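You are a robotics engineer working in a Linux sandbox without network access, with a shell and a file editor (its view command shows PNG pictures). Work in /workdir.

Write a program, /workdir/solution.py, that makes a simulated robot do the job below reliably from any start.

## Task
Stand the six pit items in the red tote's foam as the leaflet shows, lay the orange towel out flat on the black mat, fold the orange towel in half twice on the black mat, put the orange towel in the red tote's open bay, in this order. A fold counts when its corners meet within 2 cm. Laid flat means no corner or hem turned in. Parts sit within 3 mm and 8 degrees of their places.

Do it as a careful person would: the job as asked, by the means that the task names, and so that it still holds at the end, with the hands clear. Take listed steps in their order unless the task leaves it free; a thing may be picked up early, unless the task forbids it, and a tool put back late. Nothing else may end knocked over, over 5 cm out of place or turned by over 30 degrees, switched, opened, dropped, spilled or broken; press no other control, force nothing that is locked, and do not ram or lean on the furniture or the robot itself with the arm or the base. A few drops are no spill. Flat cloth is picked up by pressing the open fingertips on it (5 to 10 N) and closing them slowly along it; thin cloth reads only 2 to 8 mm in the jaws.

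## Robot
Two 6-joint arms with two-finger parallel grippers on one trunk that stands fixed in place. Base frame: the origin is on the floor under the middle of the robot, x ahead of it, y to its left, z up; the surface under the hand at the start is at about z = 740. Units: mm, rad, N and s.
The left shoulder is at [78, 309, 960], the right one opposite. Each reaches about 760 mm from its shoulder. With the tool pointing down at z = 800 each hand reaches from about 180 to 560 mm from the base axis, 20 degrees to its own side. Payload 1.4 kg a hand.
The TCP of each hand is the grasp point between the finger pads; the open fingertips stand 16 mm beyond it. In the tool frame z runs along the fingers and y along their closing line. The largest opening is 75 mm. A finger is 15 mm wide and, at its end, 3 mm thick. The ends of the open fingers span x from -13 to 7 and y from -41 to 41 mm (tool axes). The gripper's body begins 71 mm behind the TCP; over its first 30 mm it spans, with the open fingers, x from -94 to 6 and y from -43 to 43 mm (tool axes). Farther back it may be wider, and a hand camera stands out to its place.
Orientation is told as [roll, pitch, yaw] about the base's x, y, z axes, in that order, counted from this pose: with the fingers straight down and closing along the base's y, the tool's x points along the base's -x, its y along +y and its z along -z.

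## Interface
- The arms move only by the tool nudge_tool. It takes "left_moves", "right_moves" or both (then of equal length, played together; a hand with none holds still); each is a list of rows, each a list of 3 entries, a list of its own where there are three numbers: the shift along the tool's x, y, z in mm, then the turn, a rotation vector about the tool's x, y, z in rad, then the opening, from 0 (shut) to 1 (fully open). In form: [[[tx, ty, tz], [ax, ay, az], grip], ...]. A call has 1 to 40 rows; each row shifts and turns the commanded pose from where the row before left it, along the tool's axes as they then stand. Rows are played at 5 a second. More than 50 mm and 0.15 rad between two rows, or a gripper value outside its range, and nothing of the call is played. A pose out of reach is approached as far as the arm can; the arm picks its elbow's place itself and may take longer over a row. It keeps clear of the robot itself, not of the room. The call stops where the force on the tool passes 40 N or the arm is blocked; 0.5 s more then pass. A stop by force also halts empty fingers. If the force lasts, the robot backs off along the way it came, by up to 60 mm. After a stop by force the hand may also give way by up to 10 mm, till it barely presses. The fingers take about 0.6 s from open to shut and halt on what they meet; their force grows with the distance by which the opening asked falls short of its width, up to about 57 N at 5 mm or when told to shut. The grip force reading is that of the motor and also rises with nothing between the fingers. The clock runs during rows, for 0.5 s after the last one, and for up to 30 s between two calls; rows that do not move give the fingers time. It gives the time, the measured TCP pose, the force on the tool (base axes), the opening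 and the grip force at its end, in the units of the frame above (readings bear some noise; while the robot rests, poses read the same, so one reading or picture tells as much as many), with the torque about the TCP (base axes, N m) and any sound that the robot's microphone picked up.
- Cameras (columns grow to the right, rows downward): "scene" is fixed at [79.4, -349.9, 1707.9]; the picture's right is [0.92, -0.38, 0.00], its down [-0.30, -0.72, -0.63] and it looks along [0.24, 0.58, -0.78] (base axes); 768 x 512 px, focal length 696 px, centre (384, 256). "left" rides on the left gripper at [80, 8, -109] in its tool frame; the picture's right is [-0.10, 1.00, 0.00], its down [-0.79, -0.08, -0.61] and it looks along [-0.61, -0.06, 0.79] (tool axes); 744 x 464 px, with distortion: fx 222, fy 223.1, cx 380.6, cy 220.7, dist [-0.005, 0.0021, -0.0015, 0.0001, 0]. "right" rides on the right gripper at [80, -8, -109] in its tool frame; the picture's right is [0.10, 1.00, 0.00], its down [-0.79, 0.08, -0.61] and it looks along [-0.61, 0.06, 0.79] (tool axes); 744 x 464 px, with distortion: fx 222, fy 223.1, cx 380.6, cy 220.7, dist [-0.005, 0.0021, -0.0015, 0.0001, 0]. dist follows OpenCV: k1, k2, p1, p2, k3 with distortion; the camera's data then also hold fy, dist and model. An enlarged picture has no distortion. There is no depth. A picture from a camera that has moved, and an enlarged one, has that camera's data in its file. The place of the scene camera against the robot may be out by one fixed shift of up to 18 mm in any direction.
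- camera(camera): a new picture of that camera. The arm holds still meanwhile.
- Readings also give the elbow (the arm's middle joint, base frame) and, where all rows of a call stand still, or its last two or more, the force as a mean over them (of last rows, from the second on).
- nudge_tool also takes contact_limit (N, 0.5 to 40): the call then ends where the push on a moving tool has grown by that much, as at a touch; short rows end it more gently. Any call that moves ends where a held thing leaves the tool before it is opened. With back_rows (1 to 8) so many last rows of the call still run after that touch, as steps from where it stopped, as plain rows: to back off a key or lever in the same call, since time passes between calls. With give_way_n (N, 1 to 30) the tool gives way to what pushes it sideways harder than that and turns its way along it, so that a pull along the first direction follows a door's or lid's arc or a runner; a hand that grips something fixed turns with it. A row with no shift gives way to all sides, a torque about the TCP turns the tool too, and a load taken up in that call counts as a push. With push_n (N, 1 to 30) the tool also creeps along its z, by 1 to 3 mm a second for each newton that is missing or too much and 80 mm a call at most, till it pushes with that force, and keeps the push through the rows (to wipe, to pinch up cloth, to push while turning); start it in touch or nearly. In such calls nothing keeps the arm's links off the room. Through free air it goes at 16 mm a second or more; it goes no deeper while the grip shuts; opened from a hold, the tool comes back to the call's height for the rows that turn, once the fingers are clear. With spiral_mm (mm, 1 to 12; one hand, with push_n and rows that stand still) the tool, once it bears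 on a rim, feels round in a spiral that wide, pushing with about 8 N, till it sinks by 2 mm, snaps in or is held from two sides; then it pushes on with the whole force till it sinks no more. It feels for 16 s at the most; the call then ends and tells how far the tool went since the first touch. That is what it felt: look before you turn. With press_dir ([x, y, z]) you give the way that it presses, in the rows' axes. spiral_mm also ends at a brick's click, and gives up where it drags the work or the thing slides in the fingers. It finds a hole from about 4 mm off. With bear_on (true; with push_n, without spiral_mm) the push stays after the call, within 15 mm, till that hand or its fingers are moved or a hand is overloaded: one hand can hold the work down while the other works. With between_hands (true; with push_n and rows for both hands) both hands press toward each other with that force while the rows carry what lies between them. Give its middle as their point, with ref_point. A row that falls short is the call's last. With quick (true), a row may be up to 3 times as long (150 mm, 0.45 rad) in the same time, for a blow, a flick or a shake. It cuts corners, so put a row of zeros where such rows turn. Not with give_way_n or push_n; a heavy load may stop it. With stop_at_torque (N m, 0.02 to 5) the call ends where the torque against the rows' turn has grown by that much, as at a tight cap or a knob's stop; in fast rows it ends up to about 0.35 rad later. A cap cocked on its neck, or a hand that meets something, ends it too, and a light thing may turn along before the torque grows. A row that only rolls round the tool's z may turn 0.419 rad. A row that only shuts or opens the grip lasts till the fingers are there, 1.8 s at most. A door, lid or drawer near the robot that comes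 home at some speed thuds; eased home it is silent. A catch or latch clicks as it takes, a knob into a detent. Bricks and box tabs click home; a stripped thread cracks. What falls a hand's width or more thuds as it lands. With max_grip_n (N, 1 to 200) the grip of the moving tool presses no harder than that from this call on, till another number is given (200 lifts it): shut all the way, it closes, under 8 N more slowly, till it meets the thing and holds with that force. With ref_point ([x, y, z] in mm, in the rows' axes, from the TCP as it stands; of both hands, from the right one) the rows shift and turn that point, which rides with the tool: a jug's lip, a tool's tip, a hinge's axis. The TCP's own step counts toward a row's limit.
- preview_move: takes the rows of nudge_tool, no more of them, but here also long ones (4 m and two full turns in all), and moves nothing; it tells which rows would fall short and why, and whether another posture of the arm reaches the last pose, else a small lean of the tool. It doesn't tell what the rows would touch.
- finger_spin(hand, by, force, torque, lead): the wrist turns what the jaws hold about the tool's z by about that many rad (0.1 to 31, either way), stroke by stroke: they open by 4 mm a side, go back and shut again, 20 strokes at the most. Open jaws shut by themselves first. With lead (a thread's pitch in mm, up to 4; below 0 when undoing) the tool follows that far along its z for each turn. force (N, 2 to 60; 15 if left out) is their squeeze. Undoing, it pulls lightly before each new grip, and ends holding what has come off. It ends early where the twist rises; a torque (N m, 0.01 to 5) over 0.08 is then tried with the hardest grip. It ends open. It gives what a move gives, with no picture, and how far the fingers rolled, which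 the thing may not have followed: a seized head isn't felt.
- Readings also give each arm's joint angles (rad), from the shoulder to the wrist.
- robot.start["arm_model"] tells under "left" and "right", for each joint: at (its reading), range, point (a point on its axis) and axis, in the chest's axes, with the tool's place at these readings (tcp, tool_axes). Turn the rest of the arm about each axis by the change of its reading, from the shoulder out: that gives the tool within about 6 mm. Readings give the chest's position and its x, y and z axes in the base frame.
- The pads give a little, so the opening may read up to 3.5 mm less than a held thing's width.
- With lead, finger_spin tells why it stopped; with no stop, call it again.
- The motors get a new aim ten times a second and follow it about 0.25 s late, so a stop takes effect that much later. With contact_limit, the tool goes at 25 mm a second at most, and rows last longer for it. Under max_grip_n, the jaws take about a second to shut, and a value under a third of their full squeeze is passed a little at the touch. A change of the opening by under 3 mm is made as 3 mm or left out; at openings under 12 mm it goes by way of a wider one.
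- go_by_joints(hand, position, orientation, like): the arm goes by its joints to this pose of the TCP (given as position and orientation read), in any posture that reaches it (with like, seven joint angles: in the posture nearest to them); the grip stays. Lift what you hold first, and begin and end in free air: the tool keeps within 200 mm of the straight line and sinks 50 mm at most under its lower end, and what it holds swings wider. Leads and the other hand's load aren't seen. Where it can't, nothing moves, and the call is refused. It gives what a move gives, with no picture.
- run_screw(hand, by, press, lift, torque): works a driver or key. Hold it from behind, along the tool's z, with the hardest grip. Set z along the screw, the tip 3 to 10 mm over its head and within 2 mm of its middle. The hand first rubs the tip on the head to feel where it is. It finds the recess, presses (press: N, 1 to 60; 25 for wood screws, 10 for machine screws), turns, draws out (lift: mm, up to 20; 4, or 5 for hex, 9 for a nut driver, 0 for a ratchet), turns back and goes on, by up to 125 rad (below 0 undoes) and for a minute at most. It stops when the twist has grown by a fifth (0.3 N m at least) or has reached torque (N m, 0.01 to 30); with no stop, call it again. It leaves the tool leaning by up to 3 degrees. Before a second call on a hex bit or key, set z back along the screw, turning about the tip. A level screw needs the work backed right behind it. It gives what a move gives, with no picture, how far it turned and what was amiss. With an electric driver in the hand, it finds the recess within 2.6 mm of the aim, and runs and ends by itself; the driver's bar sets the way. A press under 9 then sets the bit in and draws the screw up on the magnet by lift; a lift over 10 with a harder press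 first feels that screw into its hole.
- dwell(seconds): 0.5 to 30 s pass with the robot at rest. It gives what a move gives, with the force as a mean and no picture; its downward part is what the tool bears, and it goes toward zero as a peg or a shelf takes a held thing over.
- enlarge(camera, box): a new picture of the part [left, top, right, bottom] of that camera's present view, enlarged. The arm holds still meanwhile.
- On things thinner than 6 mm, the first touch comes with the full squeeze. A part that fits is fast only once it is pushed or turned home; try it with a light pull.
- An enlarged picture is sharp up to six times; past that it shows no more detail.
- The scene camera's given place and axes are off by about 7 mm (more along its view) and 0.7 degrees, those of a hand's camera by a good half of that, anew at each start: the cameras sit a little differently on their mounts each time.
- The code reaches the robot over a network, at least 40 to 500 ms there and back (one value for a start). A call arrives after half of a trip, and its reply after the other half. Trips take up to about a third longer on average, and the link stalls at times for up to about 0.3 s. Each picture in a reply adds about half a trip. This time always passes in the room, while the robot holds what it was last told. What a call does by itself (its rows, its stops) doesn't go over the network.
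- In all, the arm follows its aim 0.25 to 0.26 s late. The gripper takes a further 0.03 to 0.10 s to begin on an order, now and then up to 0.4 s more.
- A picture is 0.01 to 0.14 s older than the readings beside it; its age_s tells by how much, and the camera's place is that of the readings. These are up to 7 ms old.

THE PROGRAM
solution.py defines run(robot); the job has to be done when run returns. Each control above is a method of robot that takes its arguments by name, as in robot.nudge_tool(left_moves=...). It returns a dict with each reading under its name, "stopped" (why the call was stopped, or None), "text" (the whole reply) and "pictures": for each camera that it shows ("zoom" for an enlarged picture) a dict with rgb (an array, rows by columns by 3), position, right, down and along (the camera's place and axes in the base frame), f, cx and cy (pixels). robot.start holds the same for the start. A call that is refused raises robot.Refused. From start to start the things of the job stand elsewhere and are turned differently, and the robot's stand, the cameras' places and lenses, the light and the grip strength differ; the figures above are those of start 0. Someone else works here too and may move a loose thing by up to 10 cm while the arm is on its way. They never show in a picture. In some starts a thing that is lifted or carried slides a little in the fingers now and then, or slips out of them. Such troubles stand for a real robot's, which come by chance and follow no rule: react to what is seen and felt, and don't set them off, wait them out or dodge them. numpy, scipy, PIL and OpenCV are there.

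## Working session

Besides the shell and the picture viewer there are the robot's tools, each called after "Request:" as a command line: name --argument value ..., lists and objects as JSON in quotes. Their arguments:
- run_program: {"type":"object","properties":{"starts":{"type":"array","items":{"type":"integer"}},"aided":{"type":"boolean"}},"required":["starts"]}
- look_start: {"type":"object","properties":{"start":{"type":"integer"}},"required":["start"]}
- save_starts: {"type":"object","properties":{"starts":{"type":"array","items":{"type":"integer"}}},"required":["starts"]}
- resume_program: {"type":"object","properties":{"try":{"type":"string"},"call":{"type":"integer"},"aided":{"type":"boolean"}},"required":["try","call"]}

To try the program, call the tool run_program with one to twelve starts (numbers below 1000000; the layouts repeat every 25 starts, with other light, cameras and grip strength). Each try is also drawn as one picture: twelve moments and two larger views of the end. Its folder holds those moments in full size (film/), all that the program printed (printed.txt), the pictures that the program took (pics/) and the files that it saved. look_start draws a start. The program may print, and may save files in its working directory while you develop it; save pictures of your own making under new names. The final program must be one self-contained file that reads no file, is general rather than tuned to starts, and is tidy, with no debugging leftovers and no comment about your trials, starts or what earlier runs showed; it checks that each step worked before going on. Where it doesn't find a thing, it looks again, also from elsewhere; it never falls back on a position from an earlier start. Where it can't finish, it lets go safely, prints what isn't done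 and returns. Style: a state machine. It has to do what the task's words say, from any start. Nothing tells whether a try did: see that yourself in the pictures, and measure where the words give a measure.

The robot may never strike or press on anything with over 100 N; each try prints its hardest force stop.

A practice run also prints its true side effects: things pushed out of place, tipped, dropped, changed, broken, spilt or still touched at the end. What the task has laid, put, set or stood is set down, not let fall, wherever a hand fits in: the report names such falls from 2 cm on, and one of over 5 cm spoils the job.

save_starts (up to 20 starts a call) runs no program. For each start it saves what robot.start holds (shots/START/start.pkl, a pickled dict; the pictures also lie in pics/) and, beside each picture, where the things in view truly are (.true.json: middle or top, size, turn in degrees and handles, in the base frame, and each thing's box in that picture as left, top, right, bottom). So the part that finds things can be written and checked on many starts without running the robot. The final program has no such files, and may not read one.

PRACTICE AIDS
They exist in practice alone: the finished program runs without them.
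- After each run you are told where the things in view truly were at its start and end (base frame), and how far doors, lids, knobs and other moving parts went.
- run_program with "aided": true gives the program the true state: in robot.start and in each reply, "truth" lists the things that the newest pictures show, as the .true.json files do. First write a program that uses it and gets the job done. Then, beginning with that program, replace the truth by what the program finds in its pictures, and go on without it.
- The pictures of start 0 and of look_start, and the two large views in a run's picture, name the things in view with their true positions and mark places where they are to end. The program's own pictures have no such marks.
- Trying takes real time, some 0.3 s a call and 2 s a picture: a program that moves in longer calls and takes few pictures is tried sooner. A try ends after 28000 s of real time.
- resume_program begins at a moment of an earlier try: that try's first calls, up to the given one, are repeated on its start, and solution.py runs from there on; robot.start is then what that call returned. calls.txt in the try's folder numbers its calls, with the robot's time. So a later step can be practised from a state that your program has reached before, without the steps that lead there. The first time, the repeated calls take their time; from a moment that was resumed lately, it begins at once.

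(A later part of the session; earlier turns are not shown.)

```bash
cd /workdir && cat src/50_towel.py src/55_folding.py src/90_main.py
```

```text
# ---------------------------------------------------------------- laying the towel flat

HEM = 30.0
SLANT = 200.0


@dataclass
class Edge:
    """A line on the table, or many: its middle, and the heading across it that leads away from the robot."""
    middle: np.ndarray
    away: float

    @classmethod
    def grid(cls, xs, ys, degrees):
        x, y, away = choices(xs, ys, np.radians(degrees))
        return cls(np.column_stack([x, y]), away)

    def __getitem__(self, index):
        return Edge(self.middle[index], self.away[index])

    @property
    def along(self):
        """Heading from the right hand's end to the left one's."""
        return self.away + np.pi / 2

    def mark(self, hand, span, ahead=0.0, z=0.0):
        beside = SIDE[hand] * span / 2 * bearing(self.along)
        return at_height(self.middle + beside + np.asarray(ahead)[..., None] * bearing(self.away), z)

    def marks(self, span, *steps):
        """Each hand's marks for steps given as distance beyond the line, and height."""
        return {hand: np.array([self.mark(hand, span, *step) for step in steps]) for hand in HANDS}


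class Spreader:
    """States that lay the towel flat. Wherever it is held, a corner hangs lowest, and that lies free once it is drawn
    over the mat. So the hands get from the heap to a corner, to the opposite one, and to one between these. Taken
    by the free corners of an edge, the towel is laid out toward the robot."""

    def __init__(self, rig, cloth, then):
        self.rig, self.cloth, self.then = rig, cloth, then
        self.edge = self.width = self.depth = self.spread = self.pair = self.holder = None
        self.tail = np.zeros(2)
        self.rounds = self.edge_rounds = 0
        self.chance = np.random.default_rng(0)
        self.done = False

    def burden(self, ways, outline):
        """How hard it is for the hands to go these ways, and how far an outline lies off the mat."""
        return (sum(self.cloth.strain(hand, way).max(0) for hand, way in ways.items())
                + sum((off_mat(places).max(0) / 12) ** 2 for places in outline.values()))

    def begin(self):
        """Chooses which edge of the flat towel faces the robot, and where."""
        plans = []
        for away, width, depth in ((0, LONG_SIDE, SHORT_SIDE), (90, SHORT_SIDE, LONG_SIDE)):
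            lines = Edge.grid(np.arange(-50.0, 1, 5), np.arange(-40.0, 41, 5), [away])
            edges = Edge(lines.middle - depth / 2 * bearing(lines.away), lines.away)
            costs = length(lines.middle) / 30 + depth / 200 + self.burden(
                edges.marks(width - 2 * HEM, (HEM, 0), (depth + 25, depth)), edges.marks(width, (0, 0), (depth, 0)))
            plans.append((costs.min(), edges[costs.argmin()], width, depth))
        _, self.edge, self.width, self.depth = min(plans, key=lambda plan: plan[0])
        return self.inspect

    def inspect(self):
        self.spread = self.cloth.survey(np.zeros(2))
        self.done = self.spread.is_neat(0)
        if self.done or self.rounds >= 30:
            self.edge_rounds = 0
            return self.then if self.done else None
        self.rounds += 1
        self.pair = self.spread.area > 0.45 * LONG_SIDE * SHORT_SIDE and self.edge_rounds < 4 and self.best_pair()
        self.edge_rounds = self.edge_rounds + 1 if self.pair else 0
        return self.take_edge if self.pair else self.take_corner

    def options(self, hand):
        """The outline's corners with the hand's posture at each, and what speaks against taking it."""
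        for corner in self.spread.corners:
            goal, cost = self.cloth.pinch_pose(hand, corner)
            yield corner, self.rig.solve(hand, goal @ FROM_TIPS)[0], cost + corner.doubt + self.chance.uniform(0, self.rounds / 6)

    def best_pair(self):
        """A corner for each hand, most like the ends of the wanted edge; None where the hands cannot take two."""
        best, least = None, NEVER
        for (left, left_q, left_cost), (right, right_q, right_cost) in itertools.product(*map(self.options, HANDS)):
            line = left.place - right.place
            cost = (left_cost + right_cost + abs(length(line) - self.width) / 40
                    + 2 * wrap(heading(line) - self.edge.along) ** 2)
            if cost < least and length(line) > 220 and self.rig.arms_apart("left", left_q, right_q) > 50:
                best, least = {"left": left, "right": right}, cost
        return best

    def take_corner(self):
        """One hand pinches what is most likely a corner of the towel."""
        options = [(cost + length(corner.place - self.tail) / 80, hand, corner)
                   for hand in HANDS for corner, _, cost in self.options(hand)]
        cost, self.holder, corner = min(options, key=lambda option: option[0], default=(NEVER, None, None))
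        if cost >= NEVER:
            self.holder = self.rig.nearest_hand(at_height(self.spread.rim.mean(0), 0.0))
            place = self.spread.rim[length(self.spread.rim).argmin()]
            corner = Corner(place, heading(self.spread.rim.mean(0) - place), 2.3, 15.0)
        self.rig.rest(OTHER[self.holder])
        self.cloth.pinch(self.holder, corner)
        return self.offer_tail if self.rounds > 1 and corner.doubt < 4 else self.trail

    def hang_up(self, taker, run, z):
        """Lifts the towel over a place in the taker's reach from where it can be drawn so far; tells which way."""
        rig, cloth, holder = self.rig, self.cloth, self.holder
        lines = Edge.grid(np.arange(-110.0, 111, 10), np.arange(-190.0, 191, 10), np.arange(0, 360, 10))
        ends = lines.mark(holder, 0, run, z)
        costs = (cloth.strain(holder, lines.mark(holder, 0, -25, 480)) + cloth.strain(holder, ends)
                 + sum(cloth.strain(taker, lines.mark(hand, 80)) for hand in HANDS)
                 + (length(ends[:, :2] - np.clip(ends[:, :2], (-130, -200), (110, 220))) / 25) ** 2
                 + 1.5 * wrap(lines.away - heading(rig.root(holder) - rig.root(OTHER[holder]))) ** 2 * (taker != holder)
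                 + length(lines.middle / MAT_HALF) ** 2)
        line = lines[costs.argmin()]
        self.tail = line.middle
        cloth.sweep({holder: [at_height((cloth.tips(holder)[:2] + self.tail) / 2, 300.0), line.mark(holder, 0, -25, 480)]})
        rig.call("dwell", seconds=1.5)
        return line

    def trail(self):
        """Draws the towel out to its length and lets go."""
        line = self.hang_up(self.holder, 350, 35)
        self.cloth.sweep({self.holder: line.marks(0, (300, 150), (350, 35))[self.holder]}, speed=30)
        self.cloth.release(self.holder)
        return self.inspect

    def offer_tail(self):
        """Lays the lower part of the towel out for the other hand."""
        line = self.hang_up(OTHER[self.holder], 240, 270)
        self.cloth.sweep({self.holder: line.marks(0, (190, 280), (240, 270))[self.holder]}, speed=30)
        return self.take_tail

    def take_tail(self):
        """The free hand pinches the corner that has been laid out for it."""
        cloth, hand = self.cloth, OTHER[self.holder]
        spread = Spread([cloth.view(hand, self.tail, 280)])
        corner = spread.best_corner(lambda corner: cloth.pinch_pose(hand, corner)[1] + corner.doubt
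                                    + (length(corner.place - self.tail) / 70) ** 2, limit=20)
        cloth.pinch(hand, corner)
        self.rounds += 1
        return self.offer_peak if cloth.stretch() > LONG_SIDE - HEM and self.rounds < 30 else self.draw_out

    def offer_peak(self):
        """The other two corners hang from the taut diagonal as peaks. With one end of it high, only one peak comes to
        lie on the mat, and the hems that cross stay in the air, where neither can ride on the other."""
        cloth, hand = self.cloth, self.rig.nearest_hand(np.zeros(3))
        self.holder, span = OTHER[hand], np.sqrt((cloth.span() - 12) ** 2 - SLANT ** 2)

        def ways(line, *steps):
            return {each: way + SLANT * UP * (each != hand) for each, way in line.marks(span, *steps).items()}

        steps = (-30, 190), (110, 50), (165, 30)
        lines = Edge.grid(np.arange(-150.0, 41, 10), np.arange(-180.0, 181, 10), np.arange(-15, 76, 15))
        peaks = lines.mark(hand, -80)
        costs = (self.burden(ways(lines, *steps), {hand: np.array([lines.mark(hand, span + 40, 200), lines.mark(hand, -80, -50)])})
                 + cloth.strain(hand, peaks) + length(lines.middle) / 200
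                 + wrap(lines.along - heading(self.rig.root("left") - self.rig.root("right"))) ** 2)
        line, self.tail = lines[costs.argmin()], peaks[costs.argmin(), :2]
        self.lay_down(ways(line, *steps))
        cloth.release(hand)
        return self.take_tail

    def take_edge(self):
        self.cloth.pinch_edge(self.pair)
        left, right = self.pair.values()
        beyond = (self.spread.rim - left.place) @ bearing(heading(left.place - right.place) - np.pi / 2)
        clean = max(left.doubt, right.doubt) < 2.5 and beyond.min() > -35
        return self.lay_out if abs(self.cloth.stretch() + 2 * HEM - self.width) < 35 and clean else self.draw_out

    def draw_out(self):
        """Draws the towel away from the robot, so that the corners that hang lowest lie in reach."""
        span = self.cloth.span() - 10
        depth = np.interp(span, (230, 320, 410), (LONG_SIDE, SHORT_SIDE, 240))
        lines = Edge.grid(np.arange(-160.0, 41, 10), np.arange(-220.0, 101, 10), np.arange(0, 91, 15))
        plans = []
        for drawn in (depth - 15) * np.array([0.55, 0.7, 0.85, 1]):
            steps = (-35, depth + 20), (90, depth - 120), (drawn, max(depth - drawn - 15, 25)), (drawn, 22)
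            costs = (self.burden(lines.marks(span, (0, 0), *steps), lines.marks(span + 70, (-10, 0), (drawn + 25, 0)))
                     - drawn / 100 + length(lines.middle - self.edge.middle) / 200)
            plans.append((costs.min(), lines[costs.argmin()].marks(span, *steps)))
        self.lay_down(min(plans, key=lambda plan: plan[0])[1])
        self.cloth.release(*HANDS)
        return self.inspect

    def lay_out(self):
        depth = self.depth
        self.lay_down(self.edge.marks(self.cloth.span() - 8, (depth + 25, depth + 20), (depth - 100, depth - 130), (12, 22)))
        self.cloth.release(*HANDS)
        return self.inspect

    def lay_down(self, ways):
        """Lets the towel hang still at the first marks. The hem lands briskly, or it would roll under."""
        self.cloth.sweep({hand: way[:1] for hand, way in ways.items()}, speed=25)
        self.rig.call("dwell", seconds=1.0)
        self.cloth.sweep({hand: way[1:2] for hand, way in ways.items()}, speed=48)
        self.cloth.sweep({hand: way[2:] for hand, way in ways.items()}, speed=22)

    def recover(self):
        """Lowers what the hands hold onto the mat."""
        rig, cloth = self.rig, self.cloth
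        holders = [hand for hand in HANDS if rig.holds(hand)]
        for hand in set(HANDS) - set(holders):
            rig.let_go(hand)
        if holders:
            cloth.sweep({hand: [at_height(np.clip(cloth.tips(hand)[:2], 70 - MAT_HALF, MAT_HALF - 70), z)
                                for z in (cloth.tips(hand)[2], 45.0)] for hand in holders})
            cloth.release(*holders)
        rig.blocks.pop("towel", None)
        return self.inspect
# ---------------------------------------------------------------- folding the towel and stowing it

LAY_UNDER = ((-75, 305), (55, 165), (140, 85), (110, 95))
BRING_BACK = ((130, 45, 75), (25, 15, 48), (15, 0, 24))
HEM_PINCH = np.array([22.0, -45.0])
HEM_LANDING = np.array([-42.0, -45.0])
ARC = ((15, 50, 0), (60, 110, 0), (130, 145, -0.2), (200, 125, -0.4))
LAND = ((90, 30, 55), (25, 0, 33))
PINCH_TILT, LANDING_TILT = 0.175, -0.44
ROLL_OUT = ((1, 0, 12), (3, 0, 24), (6, 0, 36), (12, 0, 45), (22, 2, 45), (32, 10, 45), (35, 30, 45), (30, 65, 45))
BACK_OUT = ((3, 3, 18), (6, 6, 26), (9, 9, 34), (12, 12, 42), (0, 14, 42), (-12, 22, 42), (-20, 50, 42), (-20, 80, 42))
RIDGE_OPENING, RIDGE_TILT, SCOOP_TILT = 55.0, 0.78, 1.05


class Folder:
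    """States that fold the flat towel twice and put it in the bay. For the first fold it is lifted by its near hem,
    the far hem is laid down under it, and the held corners are brought back onto that. For the second, one end is
    pinched against a finger that stands on the mat, and carried over."""

    def __init__(self, rig):
        self.rig, self.cloth = rig, ClothHands(rig)
        self.spreader = Spreader(rig, self.cloth, self.take_hem)
        self.begin = self.spreader.begin
        self.spread = self.place = self.toward = self.line = self.hand = self.grip = self.mate = None
        self.folds = 0
        self.done = False

    def undone(self):
        steps = ["lay the towel flat", "fold the towel", "fold the towel again", "put the towel in the bay"]
        return steps[self.spreader.done + self.folds + self.done:]

    @property
    def layers(self):
        return 2 ** self.folds

    def take_hem(self):
        spread, self.folds = self.spreader.spread, 0
        self.cloth.pinch_edge({hand: spread.corner_near(spread.box_corner(0.0, -1, SIDE[hand]), 40) for hand in HANDS})
        return self.lay_under

    def lay_under(self):
        """Lays the lower half down away from the robot, as well in line with the bay as the hands reach."""
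        span = LONG_SIDE - sum(abs(self.cloth.flap(hand)[1]) for hand in HANDS) - 4
        lines = Edge.grid(np.arange(-150.0, -39, 5), np.arange(-25.0, 26, 5), [0])
        costs = (self.spreader.burden(lines.marks(span, (0, 0), *LAY_UNDER), lines.marks(LONG_SIDE + 20, (0, 0)))
                 + length(lines.middle) / 150)
        self.line = lines[costs.argmin()]
        self.spreader.lay_down(self.line.marks(span, *LAY_UNDER))
        return self.bring_back

    def bring_back(self):
        """Brings the held corners down on the lower ones, which are looked at anew on the way."""
        rig, cloth = self.rig, self.cloth
        mates = {hand: self.line.mark(hand, LONG_SIDE)[:2] for hand in HANDS}
        for within, short, z in BRING_BACK:
            for hand in HANDS:
                seen = [corner.place for corner in Spread([rig.look(hand)]).corners
                        if length(corner.place - mates[hand]) < within and np.cos(corner.inward + SIDE[hand] * np.pi / 4) > 0.8]
                mates[hand] = min(seen, key=lambda place: place[0], default=mates[hand])
            last = cloth.sweep({hand: [at_height(mates[hand] - cloth.flap(hand) + [short, 0], z)] for hand in HANDS}, speed=12)
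        for hand in HANDS:
            rig.settle(hand, last[hand] @ FROM_TIPS, within=3, tries=1)
        cloth.release(*HANDS)
        self.place, self.folds = sum(mates.values()) / 2 + [SHORT_SIDE / 4, 0], 1
        return self.check_folds

    def check_folds(self):
        """A fold whose corners do not meet has a larger outline than it should."""
        self.spread = self.cloth.survey(self.place, self.layers)
        self.place, self.toward, _ = self.spread.box(np.pi / 2)
        if not self.spread.is_neat(self.folds):
            self.folds = 0
            raise StepFailed("the corners of the fold do not meet")
        return self.take_ridge if self.folds == 2 else self.take_end

    def choose_hand(self, frames, opening):
        """The hand for which the way through the frames is easier; the other one is put to rest."""
        grips = {hand: self.cloth.choose_grip(hand, np.array(frames), opening) for hand in HANDS}
        self.hand = min(HANDS, key=lambda hand: grips[hand][1])
        self.grip = grips[self.hand][0]
        self.rig.rest(OTHER[self.hand])
        self.cloth.hover(self.hand, frames[0] @ self.grip, opening)
        return self.hand

    def seen_corner(self, place, within):
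        return Spread([self.rig.look(self.hand)], self.layers).corner_near(place, within).place

    def take_end(self):
        corner, self.mate = (self.spread.corner_near(self.spread.box_corner(self.toward, end, 1), 40).place for end in (-1, 1))
        places = at_height([corner, self.mate] + np.array([HEM_PINCH, HEM_LANDING]) @ axes(self.toward), np.array([0, 35]))
        frames = tilted(places, self.toward, [PINCH_TILT, LANDING_TILT])
        hand = self.choose_hand(frames, PINCH_OPENING)
        self.cloth.pinch_at(hand, shifted(frames[0] @ self.grip, at_height(self.seen_corner(corner, 25) - corner, 0.0)))
        return self.carry_over

    def carry_over(self):
        """Brings the held end down on the other one, which is looked at anew on the way, and lets it roll out."""
        rig, cloth, hand = self.rig, self.cloth, self.hand
        ahead, z, tilt = np.transpose(ARC)
        places = at_height(cloth.tips(hand)[:2] + ahead[:, None] * bearing(self.toward), z)
        cloth.steer({hand: tilted(places, self.toward, tilt) @ self.grip})
        for within, short, z in LAND:
            self.mate = self.seen_corner(self.mate, within)
            place = at_height(self.mate + (HEM_LANDING - [short, 0]) @ axes(self.toward), z)
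            last = cloth.steer({hand: [tilted(place, self.toward, LANDING_TILT) @ self.grip]}, speed=12)
        rig.settle(hand, last[hand] @ FROM_TIPS, within=2, tries=2)
        cloth.slip_off({hand: self.toward}, ROLL_OUT)
        self.place, self.folds = self.mate - [95, 65] @ axes(self.toward), 2
        return self.check_folds

    def way_to_bay(self):
        """Frames that draw the package by its ridge over the rim and to the far end of the bay."""
        bay = self.rig.calibration.tote @ flat_pose(*BAY_MIDDLE, np.pi / 2)
        return bay @ tilted([(240, 0, 40), (180, 0, 62), (60, 0, 62), (-30, 0, 50), (-72, 0, 30), (-72, 0, 16)], 0.0, RIDGE_TILT)

    def ridge_frame(self):
        """Where the open fingertips are when the lower one lies under the bulge of the second fold."""
        ahead, beside = axes(self.toward) @ (self.spread.rim - self.place).T
        ridge = np.percentile(ahead[abs(beside) < 25], 25)
        ahead, z = RIDGE_OPENING / 2 * bearing(SCOOP_TILT) + [ridge, 0]
        return tilted(at_height(self.place + ahead * bearing(self.toward), z), self.toward, SCOOP_TILT)

    def take_ridge(self):
        """Slides one finger along the mat up to the ridge and closes the other down on it."""
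        rig, cloth = self.rig, self.cloth
        hand = self.choose_hand([self.ridge_frame(), *self.way_to_bay()[1::2]], RIDGE_OPENING)
        self.spread = self.spread.confirmed_by(rig.look(hand))
        goal, back = self.ridge_frame() @ self.grip, at_height(-22 * bearing(self.toward), 0.0)
        cloth.poise(hand, shifted(goal, back), RIDGE_OPENING)
        rig.lower(hand, shifted(goal @ FROM_TIPS, back - 3 * UP))
        rig.shift(hand, -1.5 * back, speed=6)
        openings = np.linspace(RIDGE_OPENING, 0, 10)[[*range(1, 10), -1, -1]]
        to_lower_finger = -np.sign(goal[2, 1]) * goal[:3, 1] @ rig.calibration.base[:3, :3]
        rig.play({hand: shifted(rig.aim[hand], (RIDGE_OPENING - openings)[:, None] / 2 * to_lower_finger)}, {hand: openings})
        rig.shift(hand, back + 40 * UP, speed=12)
        cloth.take_hold(hand, goal)
        return self.draw_into_bay

    def draw_into_bay(self):
        self.cloth.steer({self.hand: self.way_to_bay()[:2] @ self.grip})
        self.rig.look(self.hand)
        frames = self.way_to_bay()
        self.cloth.steer({self.hand: frames[2:] @ self.grip})
        toward = heading(frames[-1, :3, 0])
        self.cloth.slip_off({self.hand: toward}, BACK_OUT)
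        self.place = frames[-1, :2, 3] + 75 * bearing(toward)
        return self.check_bay

    def check_bay(self):
        rig = self.rig
        rig.blocks.pop("towel", None)
        self.spread = self.cloth.survey(self.place, self.layers)
        rim = carry(inverse(rig.calibration.tote), at_height(self.spread.rim, 0.0))[:, :2]
        if (abs(rim - BAY_MIDDLE) > BAY_HALF + 5).any():
            raise StepFailed("the towel is not all in the bay")
        self.done = True
        return None

    def recover(self):
        state = self.spreader.recover()
        return self.check_folds if self.folds else state
# ---------------------------------------------------------------- the state machine

class Settler:
    """States that find the mat and the tote and calibrate the hands' cameras."""

    def __init__(self, rig):
        self.rig = rig
        self.done = False

    def undone(self):
        return [] if self.done else ["find the mat and the tote"]

    def begin(self):
        rig = self.rig
        if not rig.calibrate([rig.snapshot(camera) for camera in ("scene",) + HANDS]):
            raise StepFailed("no picture shows the mat and the tote")
        return self.look_at_fingers

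    def look_at_fingers(self):
        rig = self.rig
        for hand in HANDS:
            tips = np.vstack([finger_points(rig.width(hand), side)[:24] for side in (1, -1)])
            rig.calibration.see_fingers(rig.look(hand, carry(rig.tool(hand), tips)), rig.width(hand))
        self.done = True
        return None

    def recover(self):
        """Raises the hands a little, for another view."""
        rig = self.rig
        rig.play({hand: between(rig.aim[hand], shifted(rig.aim[hand], 40 * UP), 20) for hand in HANDS})
        return self.begin


def run_states(machine, patience):
    """Steps through a machine's states; after a failed step it goes on with the machine's recovery."""
    state = machine.begin
    while state is not None and patience > 0:
        try:
            state = state()
        except StepFailed as failure:
            print(f"Setback: {failure}.")
            state, patience = machine.recover, patience - 1


def free_hands(rig):
    for hand in HANDS if rig.calibration is not None else ():
        try:
            rig.let_go(hand)
        except StepFailed as failure:
            print(f"Setback: {failure}.")


def run(robot):
    rig = Rig(robot)
    machines = [(Settler(rig), 4), (Packer(rig), 30), (Folder(rig), 20)]
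    for machine, patience in machines:
        run_states(machine, patience)
        if machine.undone():
            free_hands(rig)
            break
    undone = [step for machine, _ in machines for step in machine.undone()]
    print("Not done: " + "; ".join(undone) + "." if undone else "The pit kit is packed.")
```

```bash
cd /workdir && sed -n 155,200p src/30_rig.py; cat src/40_items.py
```

```text
        lean = np.arccos(np.clip(-tools[..., 2, 2], -1, 1))
        index = np.nonzero(lean < 1.0)
        q, margin = self.solve(hand, tools[index])
        margin = np.minimum(margin, self.solve(hand, shifted(tools[index], 50 * UP))[1] + 0.1)
        index, q, margin = tuple(axis[margin > 0.05] for axis in index), q[margin > 0.05], margin[margin > 0.05]
        points, radii = self.body(hand, q, opening)
        floor = (self.distance(points, (*spare, *self.blocks)) - radii).min(-1)
        room = (self.distance(points, (*spare, "table", "foam", "rim", "towel")) - radii).min(-1)
        costs[index] = (lean[index] ** 2 + 6 * np.maximum(0.25 - margin, 0) + 0.1 * abs(q[:, 5])
                        + 0.02 * np.maximum(7 - room, 0) ** 2 + NEVER * ((floor < 0) | (room < -5)))
        if "towel" in self.blocks and "towel" not in spare:
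            costs[index] += 0.03 * np.maximum(-(self.distance(points, spare) - radii).min(-1), 0)
        return costs

    def clearance(self, hand, q, spare=(), opening=None):
        points, radii = self.body(hand, q, opening)
        return (self.distance(points, spare) - radii).min(-1)

    def play(self, aims, openings=None, **options):
        """Plays base-frame aims row by row; tells why the robot stopped, or None."""
        count = max(len(way) for way in aims.values())
        for first in range(0, count, 40):
            moves, reached = {}, dict(self.aim)
            for hand, way in aims.items():
                rows = moves[hand + "_moves"] = []
                widths = np.broadcast_to((openings or {}).get(hand, self.opening[hand]), count)
                for i in range(first, min(first + 40, count)):
                    goal = way[min(i, len(way) - 1)]
                    step = inverse(reached[hand]) @ goal
                    reached[hand], self.opening[hand] = goal, float(np.clip(widths[i], 0, FULL_OPENING))
                    rows.append([step[:3, 3].tolist(), to_rotvec(step[:3, :3]).tolist(),
                                 self.opening[hand] / FULL_OPENING])
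            reply = self.call("nudge_tool", **moves, **options)
            for hand in aims:
                self.aim[hand] = reached[hand]
                if reply["stopped"] or f"{hand} hand out of reach" in reply["text"] or "push_n" in options:
                    self.aim[hand] = self.read(hand)
                    self.pressed.add(hand)
            if reply["stopped"]:
                return reply["stopped"]
        return None

    def hang_free(self, hand):
        """Once a hand that pressed on something or strayed is in free air again, its aim is where it is."""
        behind = twist_between(self.aim[hand], self.read(hand))
        if hand in self.pressed or length(behind[3:]) > 28 or length(behind[:3]) > 0.1:
# ---------------------------------------------------------------- standing the items in the foam

ITEM_GRIP_N = 35
PICK_PLAY, RELEASE_PLAY = 16.0, 8.0
TOTE_ROOM_X, TOTE_ROOM_Y = 30.0, 26.0      # how far the tote can slide before it meets the leaflet or the mat


def grasps_of(item):
    """Tool poses in the item's frame, as [like turn of the item, kind of grasp], with each kind's width and cost."""
    kinds = []
    for azimuth in np.arange(0, 2 * np.pi / item.symmetry - 0.01, np.pi / 2):
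        width = 2 * (item.half[0] if item.round else abs(turn_about(2, azimuth)[:2, 1] @ item.half))
        for lean, back in itertools.product(np.radians(np.arange(-180, 180, 7.5)), (0, 9)):
            if width < FULL_OPENING - 10:
                tool = pose([0, -9 * (item.symmetry == 1), item.grip_height], tool_turn(azimuth, lean))
                kinds.append((tool @ pose([0, 0, -back]), round(width), back / 15 + width / 100))
    tools, widths, costs = map(np.array, zip(*kinds))
    return flat_pose(0, 0, np.arange(item.symmetry) * 2 * np.pi / item.symmetry)[:, None] @ tools, widths, costs


def block_of(item, frame):
    if frame[2, 2] > 0.95:
        return Block(frame, item.half, item.height)
    points = carry(frame, item.points)
    middle, sides, degrees = cv2.minAreaRect(np.float32(points[:, :2]))
    return Block(flat_pose(*middle, np.radians(degrees)), (sides[0] / 2, sides[1] / 2), points[:, 2].max())


def like_turn(item, frame, wanted):
    """Among the poses in which the item looks as in this one, the one turned most like the wanted pose."""
    count = 360 if item.round else item.symmetry
    frames = frame @ flat_pose(0, 0, np.arange(count) * 2 * np.pi / count)
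    return frames[np.sum(frames[:, :3, :3] * wanted[:3, :3], (1, 2)).argmax()]


@dataclass
class Transfer:
    """One pick and place; the grasp is the tool's pose in the item's frame."""
    hand: str
    grasp: np.ndarray
    width: float
    start: np.ndarray
    end: np.ndarray
    into_pocket: bool


class Packer:
    """States that stand the six items in the foam; each state gives the next one."""

    def __init__(self, rig):
        self.rig = rig
        self.poses = {}
        self.item = self.transfer = self.tote_home = None
        self.drawn_out = False
        self.setbacks = Counter()
        self.chance = np.random.default_rng(0)

    def undone(self):
        return [f"stand the {name} in the foam" for name in ITEMS if name not in self.rig.filled]

    def begin(self):
        rig = self.rig
        pictures = [rig.look(camera, MAT_CORNERS, margin=8) for camera in ("scene",) + HANDS]
        self.tote_home = rig.calibration.tote
        self.survey(pictures, 0.5)
        heap = towel_heap(pictures)
        if heap is not None:
            rig.blocks["towel"] = heap
        return self.choose

    def choose(self):
        waiting = [item for name, item in ITEMS.items() if name not in self.rig.filled and self.setbacks[name] < 12]
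        if not waiting:
            return self.finish
        for self.item in waiting:
            if self.item.name not in self.poses:
                return self.search
        swept = self.swept_by_tote()
        in_the_way = [item for item in waiting
                      if swept is not None and swept.across(carry(self.poses[item.name], item.points)).min() < 0]
        if swept is not None and not in_the_way:
            return self.draw_tote_out
        self.item = (in_the_way or waiting)[0]
        self.transfer = self.plan(swept)
        return self.hover

    def search(self):
        rig, item = self.rig, self.item
        for hand, target in rig.lookouts():
            rig.go(hand, rig.viewpoint(hand, target, 300), opening=FULL_OPENING)
            rig.look(hand)
            picture = rig.look(hand, target + at_height(ring(8) * 190, 0.0))
            self.survey([picture], 0.6)
            sure, frame = find_item(picture, item, rig.calibration.tote, tipped=True)
            if sure > 0.3 and self.examine(hand, item, frame):
                return self.choose
        self.setbacks[item.name] += 5
        raise StepFailed(f"the {item.name} is nowhere to be seen")

    def hover(self):
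        rig, item, transfer = self.rig, self.item, self.transfer
        tool = transfer.start @ transfer.grasp
        tool[2, 3] = carry(transfer.start, item.points)[:, 2].max() + FINGERTIP + 20
        rig.go(transfer.hand, tool, opening=FULL_OPENING)
        self.survey([rig.look(transfer.hand)], 0.68)
        if not self.examine(transfer.hand, item, self.poses[item.name]):
            raise StepFailed(f"the {item.name} is not where it was seen")
        self.note(item, like_turn(item, self.poses[item.name], transfer.start))
        if length(carry(self.poses[item.name] - transfer.start, item.points)).max() < 7:
            return self.pick
        self.setbacks[item.name] += 0.4
        return self.choose

    def pick(self):
        rig, item, transfer, hand = self.rig, self.item, self.transfer, self.transfer.hand
        tool = self.poses[item.name] @ transfer.grasp
        rig.grip(hand, transfer.width + PICK_PLAY)
        rig.settle(hand, shifted(tool, (rig.tool(hand)[2, 3] - tool[2, 3] - 10) * UP), within=3.5, tries=3)
        if rig.lower(hand, tool):
            raise StepFailed(f"the fingers met something on their way down to the {item.name}")
        rig.settle(hand, tool, within=1.3, tries=3)
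        rig.grip(hand, transfer.width - 1, rows=3, max_grip_n=ITEM_GRIP_N)
        rig.grip(hand, 0)
        if not -4.5 < rig.width(hand) - transfer.width < 2.5:
            raise StepFailed(f"the fingers did not close on the {item.name}")
        grasp = inverse(self.poses[item.name]) @ rig.tool(hand)
        across = carry(inverse(grasp), item.points)[:, 1]
        self.forget(item)
        self.hold(grasp @ pose([0, (across.min() + across.max()) / 2, 0]))
        rig.shift(hand, 25 * UP, speed=12)
        return self.carry_over

    def carry_over(self):
        rig, hand = self.rig, self.transfer.hand
        self.check_hold()
        goal = self.end_tool(32 if self.transfer.into_pocket else 18)
        rig.make_way(hand, goal)
        rig.glide(hand, goal)
        self.look_in_hand()
        return self.insert if self.transfer.into_pocket else self.set_down

    def insert(self):
        rig, hand = self.rig, self.transfer.hand
        depth = FOAM_TOP - POCKET_FLOOR
        for attempt in range(4):
            if rig.pose_costs(hand, self.end_tool(4)[None], rig.width(hand))[0] >= NEVER:
                raise StepFailed(f"the {self.item.name} sits badly in the fingers")
            rig.settle(hand, self.end_tool(depth + 7), within=1.5)
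            self.look_in_hand()
            rig.settle(hand, self.end_tool(depth + 2), within=0.6)
            rig.shift(hand, -24 * UP, speed=3, contact_limit=8)
            if attempt and self.height_left() > 3.5:
                rig.play({hand: [rig.aim[hand]] * 2}, push_n=8, spiral_mm=4, press_dir=(-rig.tool(hand)[2, :3]).tolist())
            self.check_hold()
            if self.height_left() < 7:
                return self.release
            rig.shift(hand, (30 if attempt else 20) * UP, speed=10)
            rig.hang_free(hand)
            rig.calibration.loosen("tote", [1, 1, 0.005])
        raise StepFailed(f"the {self.item.name} does not go into its pocket")

    def set_down(self):
        self.rig.settle(self.transfer.hand, self.end_tool(6), within=2, tries=3)
        self.rig.shift(self.transfer.hand, -14 * UP, speed=3, contact_limit=6)
        return self.release

    def release(self):
        rig, item, transfer, hand = self.rig, self.item, self.transfer, self.transfer.hand
        plays = [play for play in (24, 16, 12) if rig.clearance(hand, rig.joints(hand), ("table", "foam", "rim"),
                                                                transfer.width + play) > 2]
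        rig.grip(hand, transfer.width + max(plays, default=RELEASE_PLAY), rows=3)
        rig.load[hand] = None
        rig.shift(hand, (item.height + 15) * UP, speed=12)
        rig.calibration.loosen("tote", [0.7, 0.7, 0.004])
        self.note(item, transfer.end)
        self.survey([rig.look(hand)], 0.68, but=item)
        if transfer.into_pocket and not self.check_seat(hand, item):
            raise StepFailed(f"the {item.name} is not seated")
        self.setbacks[item.name] += 0.6
        return self.choose

    def draw_tote_out(self):
        self.drag_tote(shifted(self.tote_home, self.tote_shift()), lift=6)
        self.drawn_out = True
        return self.choose

    def finish(self):
        rig = self.rig
        foam = carry(rig.calibration.tote, at_height(FOAM_MIDDLE, FOAM_TOP)[None])[0]
        hand = rig.nearest_hand(foam)
        rig.go(hand, rig.viewpoint(hand, foam, 240), opening=FULL_OPENING)
        rig.look(hand)
        seated = [self.check_seat(hand, ITEMS[name], least=0.3) for name in sorted(rig.filled)]
        return self.slide_tote_back if all(seated) else self.choose

    def slide_tote_back(self):
        shift = (self.rig.calibration.tote - self.tote_home)[:3, 3]
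        if self.drawn_out and length(shift) > 45 and self.setbacks["tote"] < 3:
            self.setbacks["tote"] += 1
            self.drag_tote(shifted(self.tote_home, [TOTE_ROOM_X, TOTE_ROOM_Y / 2, 0]), lift=0)
        return None

    def recover(self):
        """Sets down what is still held, lets go and rises."""
        rig = self.rig
        if self.item is not None:
            self.setbacks[self.item.name] += 1
        for hand in HANDS:
            if rig.holds(hand) and self.transfer.into_pocket:
                return self.put_aside
            rig.let_go(hand)
        return self.choose if self.tote_home is not None else self.begin

    def put_aside(self):
        rig, transfer = self.rig, self.transfer
        transfer.into_pocket = False
        rig.shift(transfer.hand, 15 * UP)
        frames = self.relay_poses(replace(self.item, symmetry=1), False)
        costs = rig.pose_costs(transfer.hand, frames @ transfer.grasp, transfer.width + PICK_PLAY)
        transfer.end = frames[(costs + frames[:, 1, 3] / 500).argmin()]
        return self.carry_over

    def pocket(self, item):
        return self.rig.calibration.tote @ flat_pose(*item.middle, 0, POCKET_FLOOR)

    def note(self, item, frame):
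        self.poses[item.name] = frame
        self.rig.blocks[item.name] = block_of(item, frame)

    def forget(self, item):
        self.poses.pop(item.name, None)
        self.rig.blocks.pop(item.name, None)
        self.rig.filled.discard(item.name)

    def survey(self, pictures, least, but=None):
        """Notes the waiting items that the pictures show in a new place."""
        for name, item in ITEMS.items():
            if name not in self.rig.filled and item is not but:
                sure, frame = max((find_item(picture, item, self.rig.calibration.tote) for picture in pictures),
                                  key=lambda match: match[0])
                if sure > least and (name not in self.poses or self.rig.blocks[name].across(frame[:3, 3]) > 0):
                    self.note(item, frame)

    def examine(self, hand, item, frame):
        """Finds the item anew in an enlarged picture of its place; tells whether it is there."""
        picture = self.rig.look(hand, carry(frame, item.points), margin=25)
        sure, frame = find_item(picture, item, self.rig.calibration.tote, tipped=True, expected=frame)
        self.forget(item)
        if sure > 0.45:
            self.note(item, frame)
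        return sure > 0.45

    def check_seat(self, hand, item, least=0.4):
        """Whether the item stands upright and fully down in its pocket."""
        rig = self.rig
        picture = rig.look(hand, carry(self.pocket(item), item.points), margin=25)
        seat = self.pocket(item)
        for name in rig.filled - {item.name}:
            if length(self.poses[name][:2, 3] - picture.eye[:2]) < length(seat[:2, 3] - picture.eye[:2]):
                picture.hide_hull(carry(self.pocket(ITEMS[name]), ITEMS[name].points), 1)
        frame, fit = fit_item(picture, item.sunk(), seat, np.diag(np.square([0.02, 0.02, 0.02, 0.6, 0.6, 1.5])))
        seated = fit.share > least and abs(frame[2, 3] - seat[2, 3]) < 3 and frame[2, 2] > np.cos(np.radians(7))
        self.forget(item)
        if seated:
            self.note(item, seat)
            rig.filled.add(item.name)
        return seated

    def grasp_costs(self, hand, frames, play):
        """For each pose of the item and kind of grasp: what it costs, and with which like turn."""
        grasps, widths, extra = grasps_of(self.item)
        tools = frames[:, None, None] @ grasps
        costs = np.zeros(tools.shape[:-2]) + extra
        for width in set(widths):
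            costs[..., widths == width] += self.rig.pose_costs(hand, tools[:, :, widths == width], width + play,
                                                               (self.item.name,))
        return costs.min(1), costs.argmin(1)

    def relay_poses(self, item, tipped, barred=None):
        """Poses on free parts of the mat where the item can be set down and taken anew."""
        spots = at_height(np.array(list(itertools.product(np.arange(-135, 136, 30), np.arange(-200, 201, 40)))), 10.0)
        room = self.rig.distance(spots, (item.name, "table"))
        if barred is not None:
            room = np.minimum(room, barred.across(spots))
        frames = []
        for rest, span in item.resting_poses(tipped):
            free = spots[room >= min(length(carry(rest, item.points)[:, :2]).max() + 15, room.max())]
            for spot in self.chance.permutation(free)[:10 if tipped else 24]:
                frames += [flat_pose(*spot[:2], yaw) @ rest for yaw in np.arange(0, span - 0.1, np.pi / 6)]
        return np.array(frames)

    def plan(self, barred):
        """The first transfer of the cheapest chain that ends in the pocket, or else off the barred area."""
        item, start = self.item, self.poses[self.item.name]
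        grasps, widths, _ = grasps_of(item)
        stops = [(start[None], PICK_PLAY), (self.pocket(item)[None], RELEASE_PLAY)]
        for enough in (2.5, NEVER / 2):
            frames = np.concatenate([part for part, _ in stops])
            costs, turns = np.stack([np.concatenate([self.grasp_costs(hand, *stop) for stop in stops], 1)
                                     for hand in HANDS], 2)
            costs += min(0.3 * int(self.setbacks[item.name]), 1.5) * self.chance.random(costs.shape)
            to_go = np.where(np.arange(len(frames)) == 1, 0.0, NEVER)
            for _ in range(3):
                to_go[2:] = (costs[2:] + (costs + to_go[:, None, None]).min(0)).min((1, 2)) + 1.0
            if barred is not None:
                to_go[1], to_go[2:] = NEVER, length(frames[2:, :3, 3] - start[:3, 3]) / 300
            total = costs[0] + costs + to_go[:, None, None]
            end, hand, kind = np.unravel_index(total.argmin(), total.shape)
            if total.min() < enough:
                taken, put = (grasps[int(turns[i, hand, kind]), kind] for i in (0, end))
                return Transfer(HANDS[hand], taken, widths[kind], start, frames[end] @ put @ inverse(taken), end == 1)
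            stops.append((self.relay_poses(item, start[2, 2] < 0.9, barred), PICK_PLAY))
        raise StepFailed(f"no grasp takes the {item.name} to its pocket")

    def hold(self, grasp):
        self.transfer.grasp = grasp
        self.rig.load[self.transfer.hand] = carry(inverse(grasp), self.item.points[::4])

    def check_hold(self):
        if self.rig.width(self.transfer.hand) < self.transfer.width - 8:
            raise StepFailed(f"the {self.item.name} slipped")

    def look_in_hand(self):
        """Measures how the item sits between the fingers."""
        rig, item, hand = self.rig, self.item, self.transfer.hand
        self.check_hold()
        rig.look(hand)
        points = carry(rig.tool(hand) @ inverse(self.transfer.grasp), item.points[item.points[:, 2] < 53])
        picture = rig.look(hand, np.vstack([points, points - 15 * UP]), margin=22)
        tool = rig.tool(hand)
        axes = np.kron(np.eye(2), tool[:3, :3])

        def refit(frame, slid):
            doubt = [0.012, 0.05 * slid, 0.012, 2 * slid, 0.7, 2 * slid]
            return fit_item(picture, item, frame, axes @ np.diag(np.square(doubt)) @ axes.T)

        believed = tool @ inverse(self.transfer.grasp)
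        (frame, fit), (slid_frame, slid_fit) = refit(believed, 1), refit(refit(believed, 4)[0], 1)
        if slid_fit.matched > 1.1 * fit.matched and slid_fit.share > fit.share:
            frame, fit = slid_frame, slid_fit
        if fit.share > 0.4:
            self.hold(inverse(frame) @ tool)

    def end_tool(self, above=0.0):
        end = self.transfer.end
        if self.transfer.into_pocket:
            end = like_turn(self.item, self.pocket(self.item), end)
        return shifted(end @ self.transfer.grasp, above * UP)

    def height_left(self):
        return (self.rig.tool(self.transfer.hand) - self.end_tool())[2, 3]

    def tote_shift(self):
        """The least shift of the tote that brings all pockets out from under the robot's shoulder plate."""
        shifts = np.array([(0, 0, 0)] + [(TOTE_ROOM_X, y, 0) for y in range(-30, 160, 2)], float)
        points = np.vstack([carry(self.tote_home @ flat_pose(*item.middle, 0), item.points) for item in ITEMS.values()])
        room = self.rig.obstacles()["trunk"].across(points + shifts[:, None]).min(1)
        return shifts[np.argmax(np.minimum(room, 10) - 0.02 * length(shifts) - 8 * (length(shifts) > 45))]

    def swept_by_tote(self):
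        """The area that has to be free for drawing the tote out; None if it can stay where it is."""
        if self.drawn_out or not self.tote_shift().any():
            return None
        return Block(shifted(self.tote_home, self.tote_shift()), tuple(TOTE_HALF + 18), RIM_TOP)

    def drag_tote(self, goal, lift):
        """Slides the tote to a pose by a grip on its rim, which is lifted a little to get it onto the mat."""
        rig = self.rig
        grasps = np.array([pose([x, TOTE_HALF[1] - 1.5, RIM_TOP], tool_turn(azimuth, lean))
                           for x in range(-30, 100, 15) for azimuth in (0, np.pi) for lean in (-0.25, 0, 0.25, 0.5)])
        costs = np.array([rig.pose_costs(hand, np.array([rig.calibration.tote, goal])[:, None] @ grasps, 26, ("rim",))
                          for hand in HANDS]).sum(1) + abs(grasps[:, 0, 3] + 15) / 100
        side, best = np.unravel_index(costs.argmin(), costs.shape)
        if costs.min() >= NEVER:
            raise StepFailed("no hand reaches the tote's rim")
        hand = HANDS[side]
        rig.go(hand, shifted(rig.calibration.tote @ grasps[best], 40 * UP), opening=26)
        rig.look(hand)
        tool = rig.calibration.tote @ grasps[best]
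        rig.settle(hand, shifted(tool, 28 * UP), within=3, tries=3)
        if rig.lower(hand, tool):
            raise StepFailed("the fingers met something on their way down to the rim")
        rig.settle(hand, tool, within=1.5, tries=3)
        rig.grip(hand, 0, rows=3, max_grip_n=ITEM_GRIP_N)
        grasp = inverse(rig.calibration.tote) @ rig.tool(hand)
        rig.shift(hand, 2.7 * lift * UP, speed=6)
        for height in (lift, 0):
            blocked = rig.lower(hand, shifted(goal @ grasp, height * UP), limit=20)
            if not blocked:
                rig.settle(hand, shifted(goal @ grasp, height * UP), within=2.5, tries=1)
            tote = rig.tool(hand) @ inverse(grasp)
            rig.calibration.move_tote([*tote[:2, 3], heading(tote[:, 0])])
            rig.look(hand)
            grasp = inverse(shifted(rig.calibration.tote, tote[2, 3] * UP)) @ rig.tool(hand)
            if blocked:
                break
        rig.let_go(hand)
        rig.calibration.loosen("tote", [3, 3, 0.02])
        rig.look(hand)
        for name in rig.filled:
            self.note(ITEMS[name], self.pocket(ITEMS[name]))
        if length((rig.calibration.tote - goal)[:2, 3]) > 9:
            raise StepFailed("the tote did not follow")
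```

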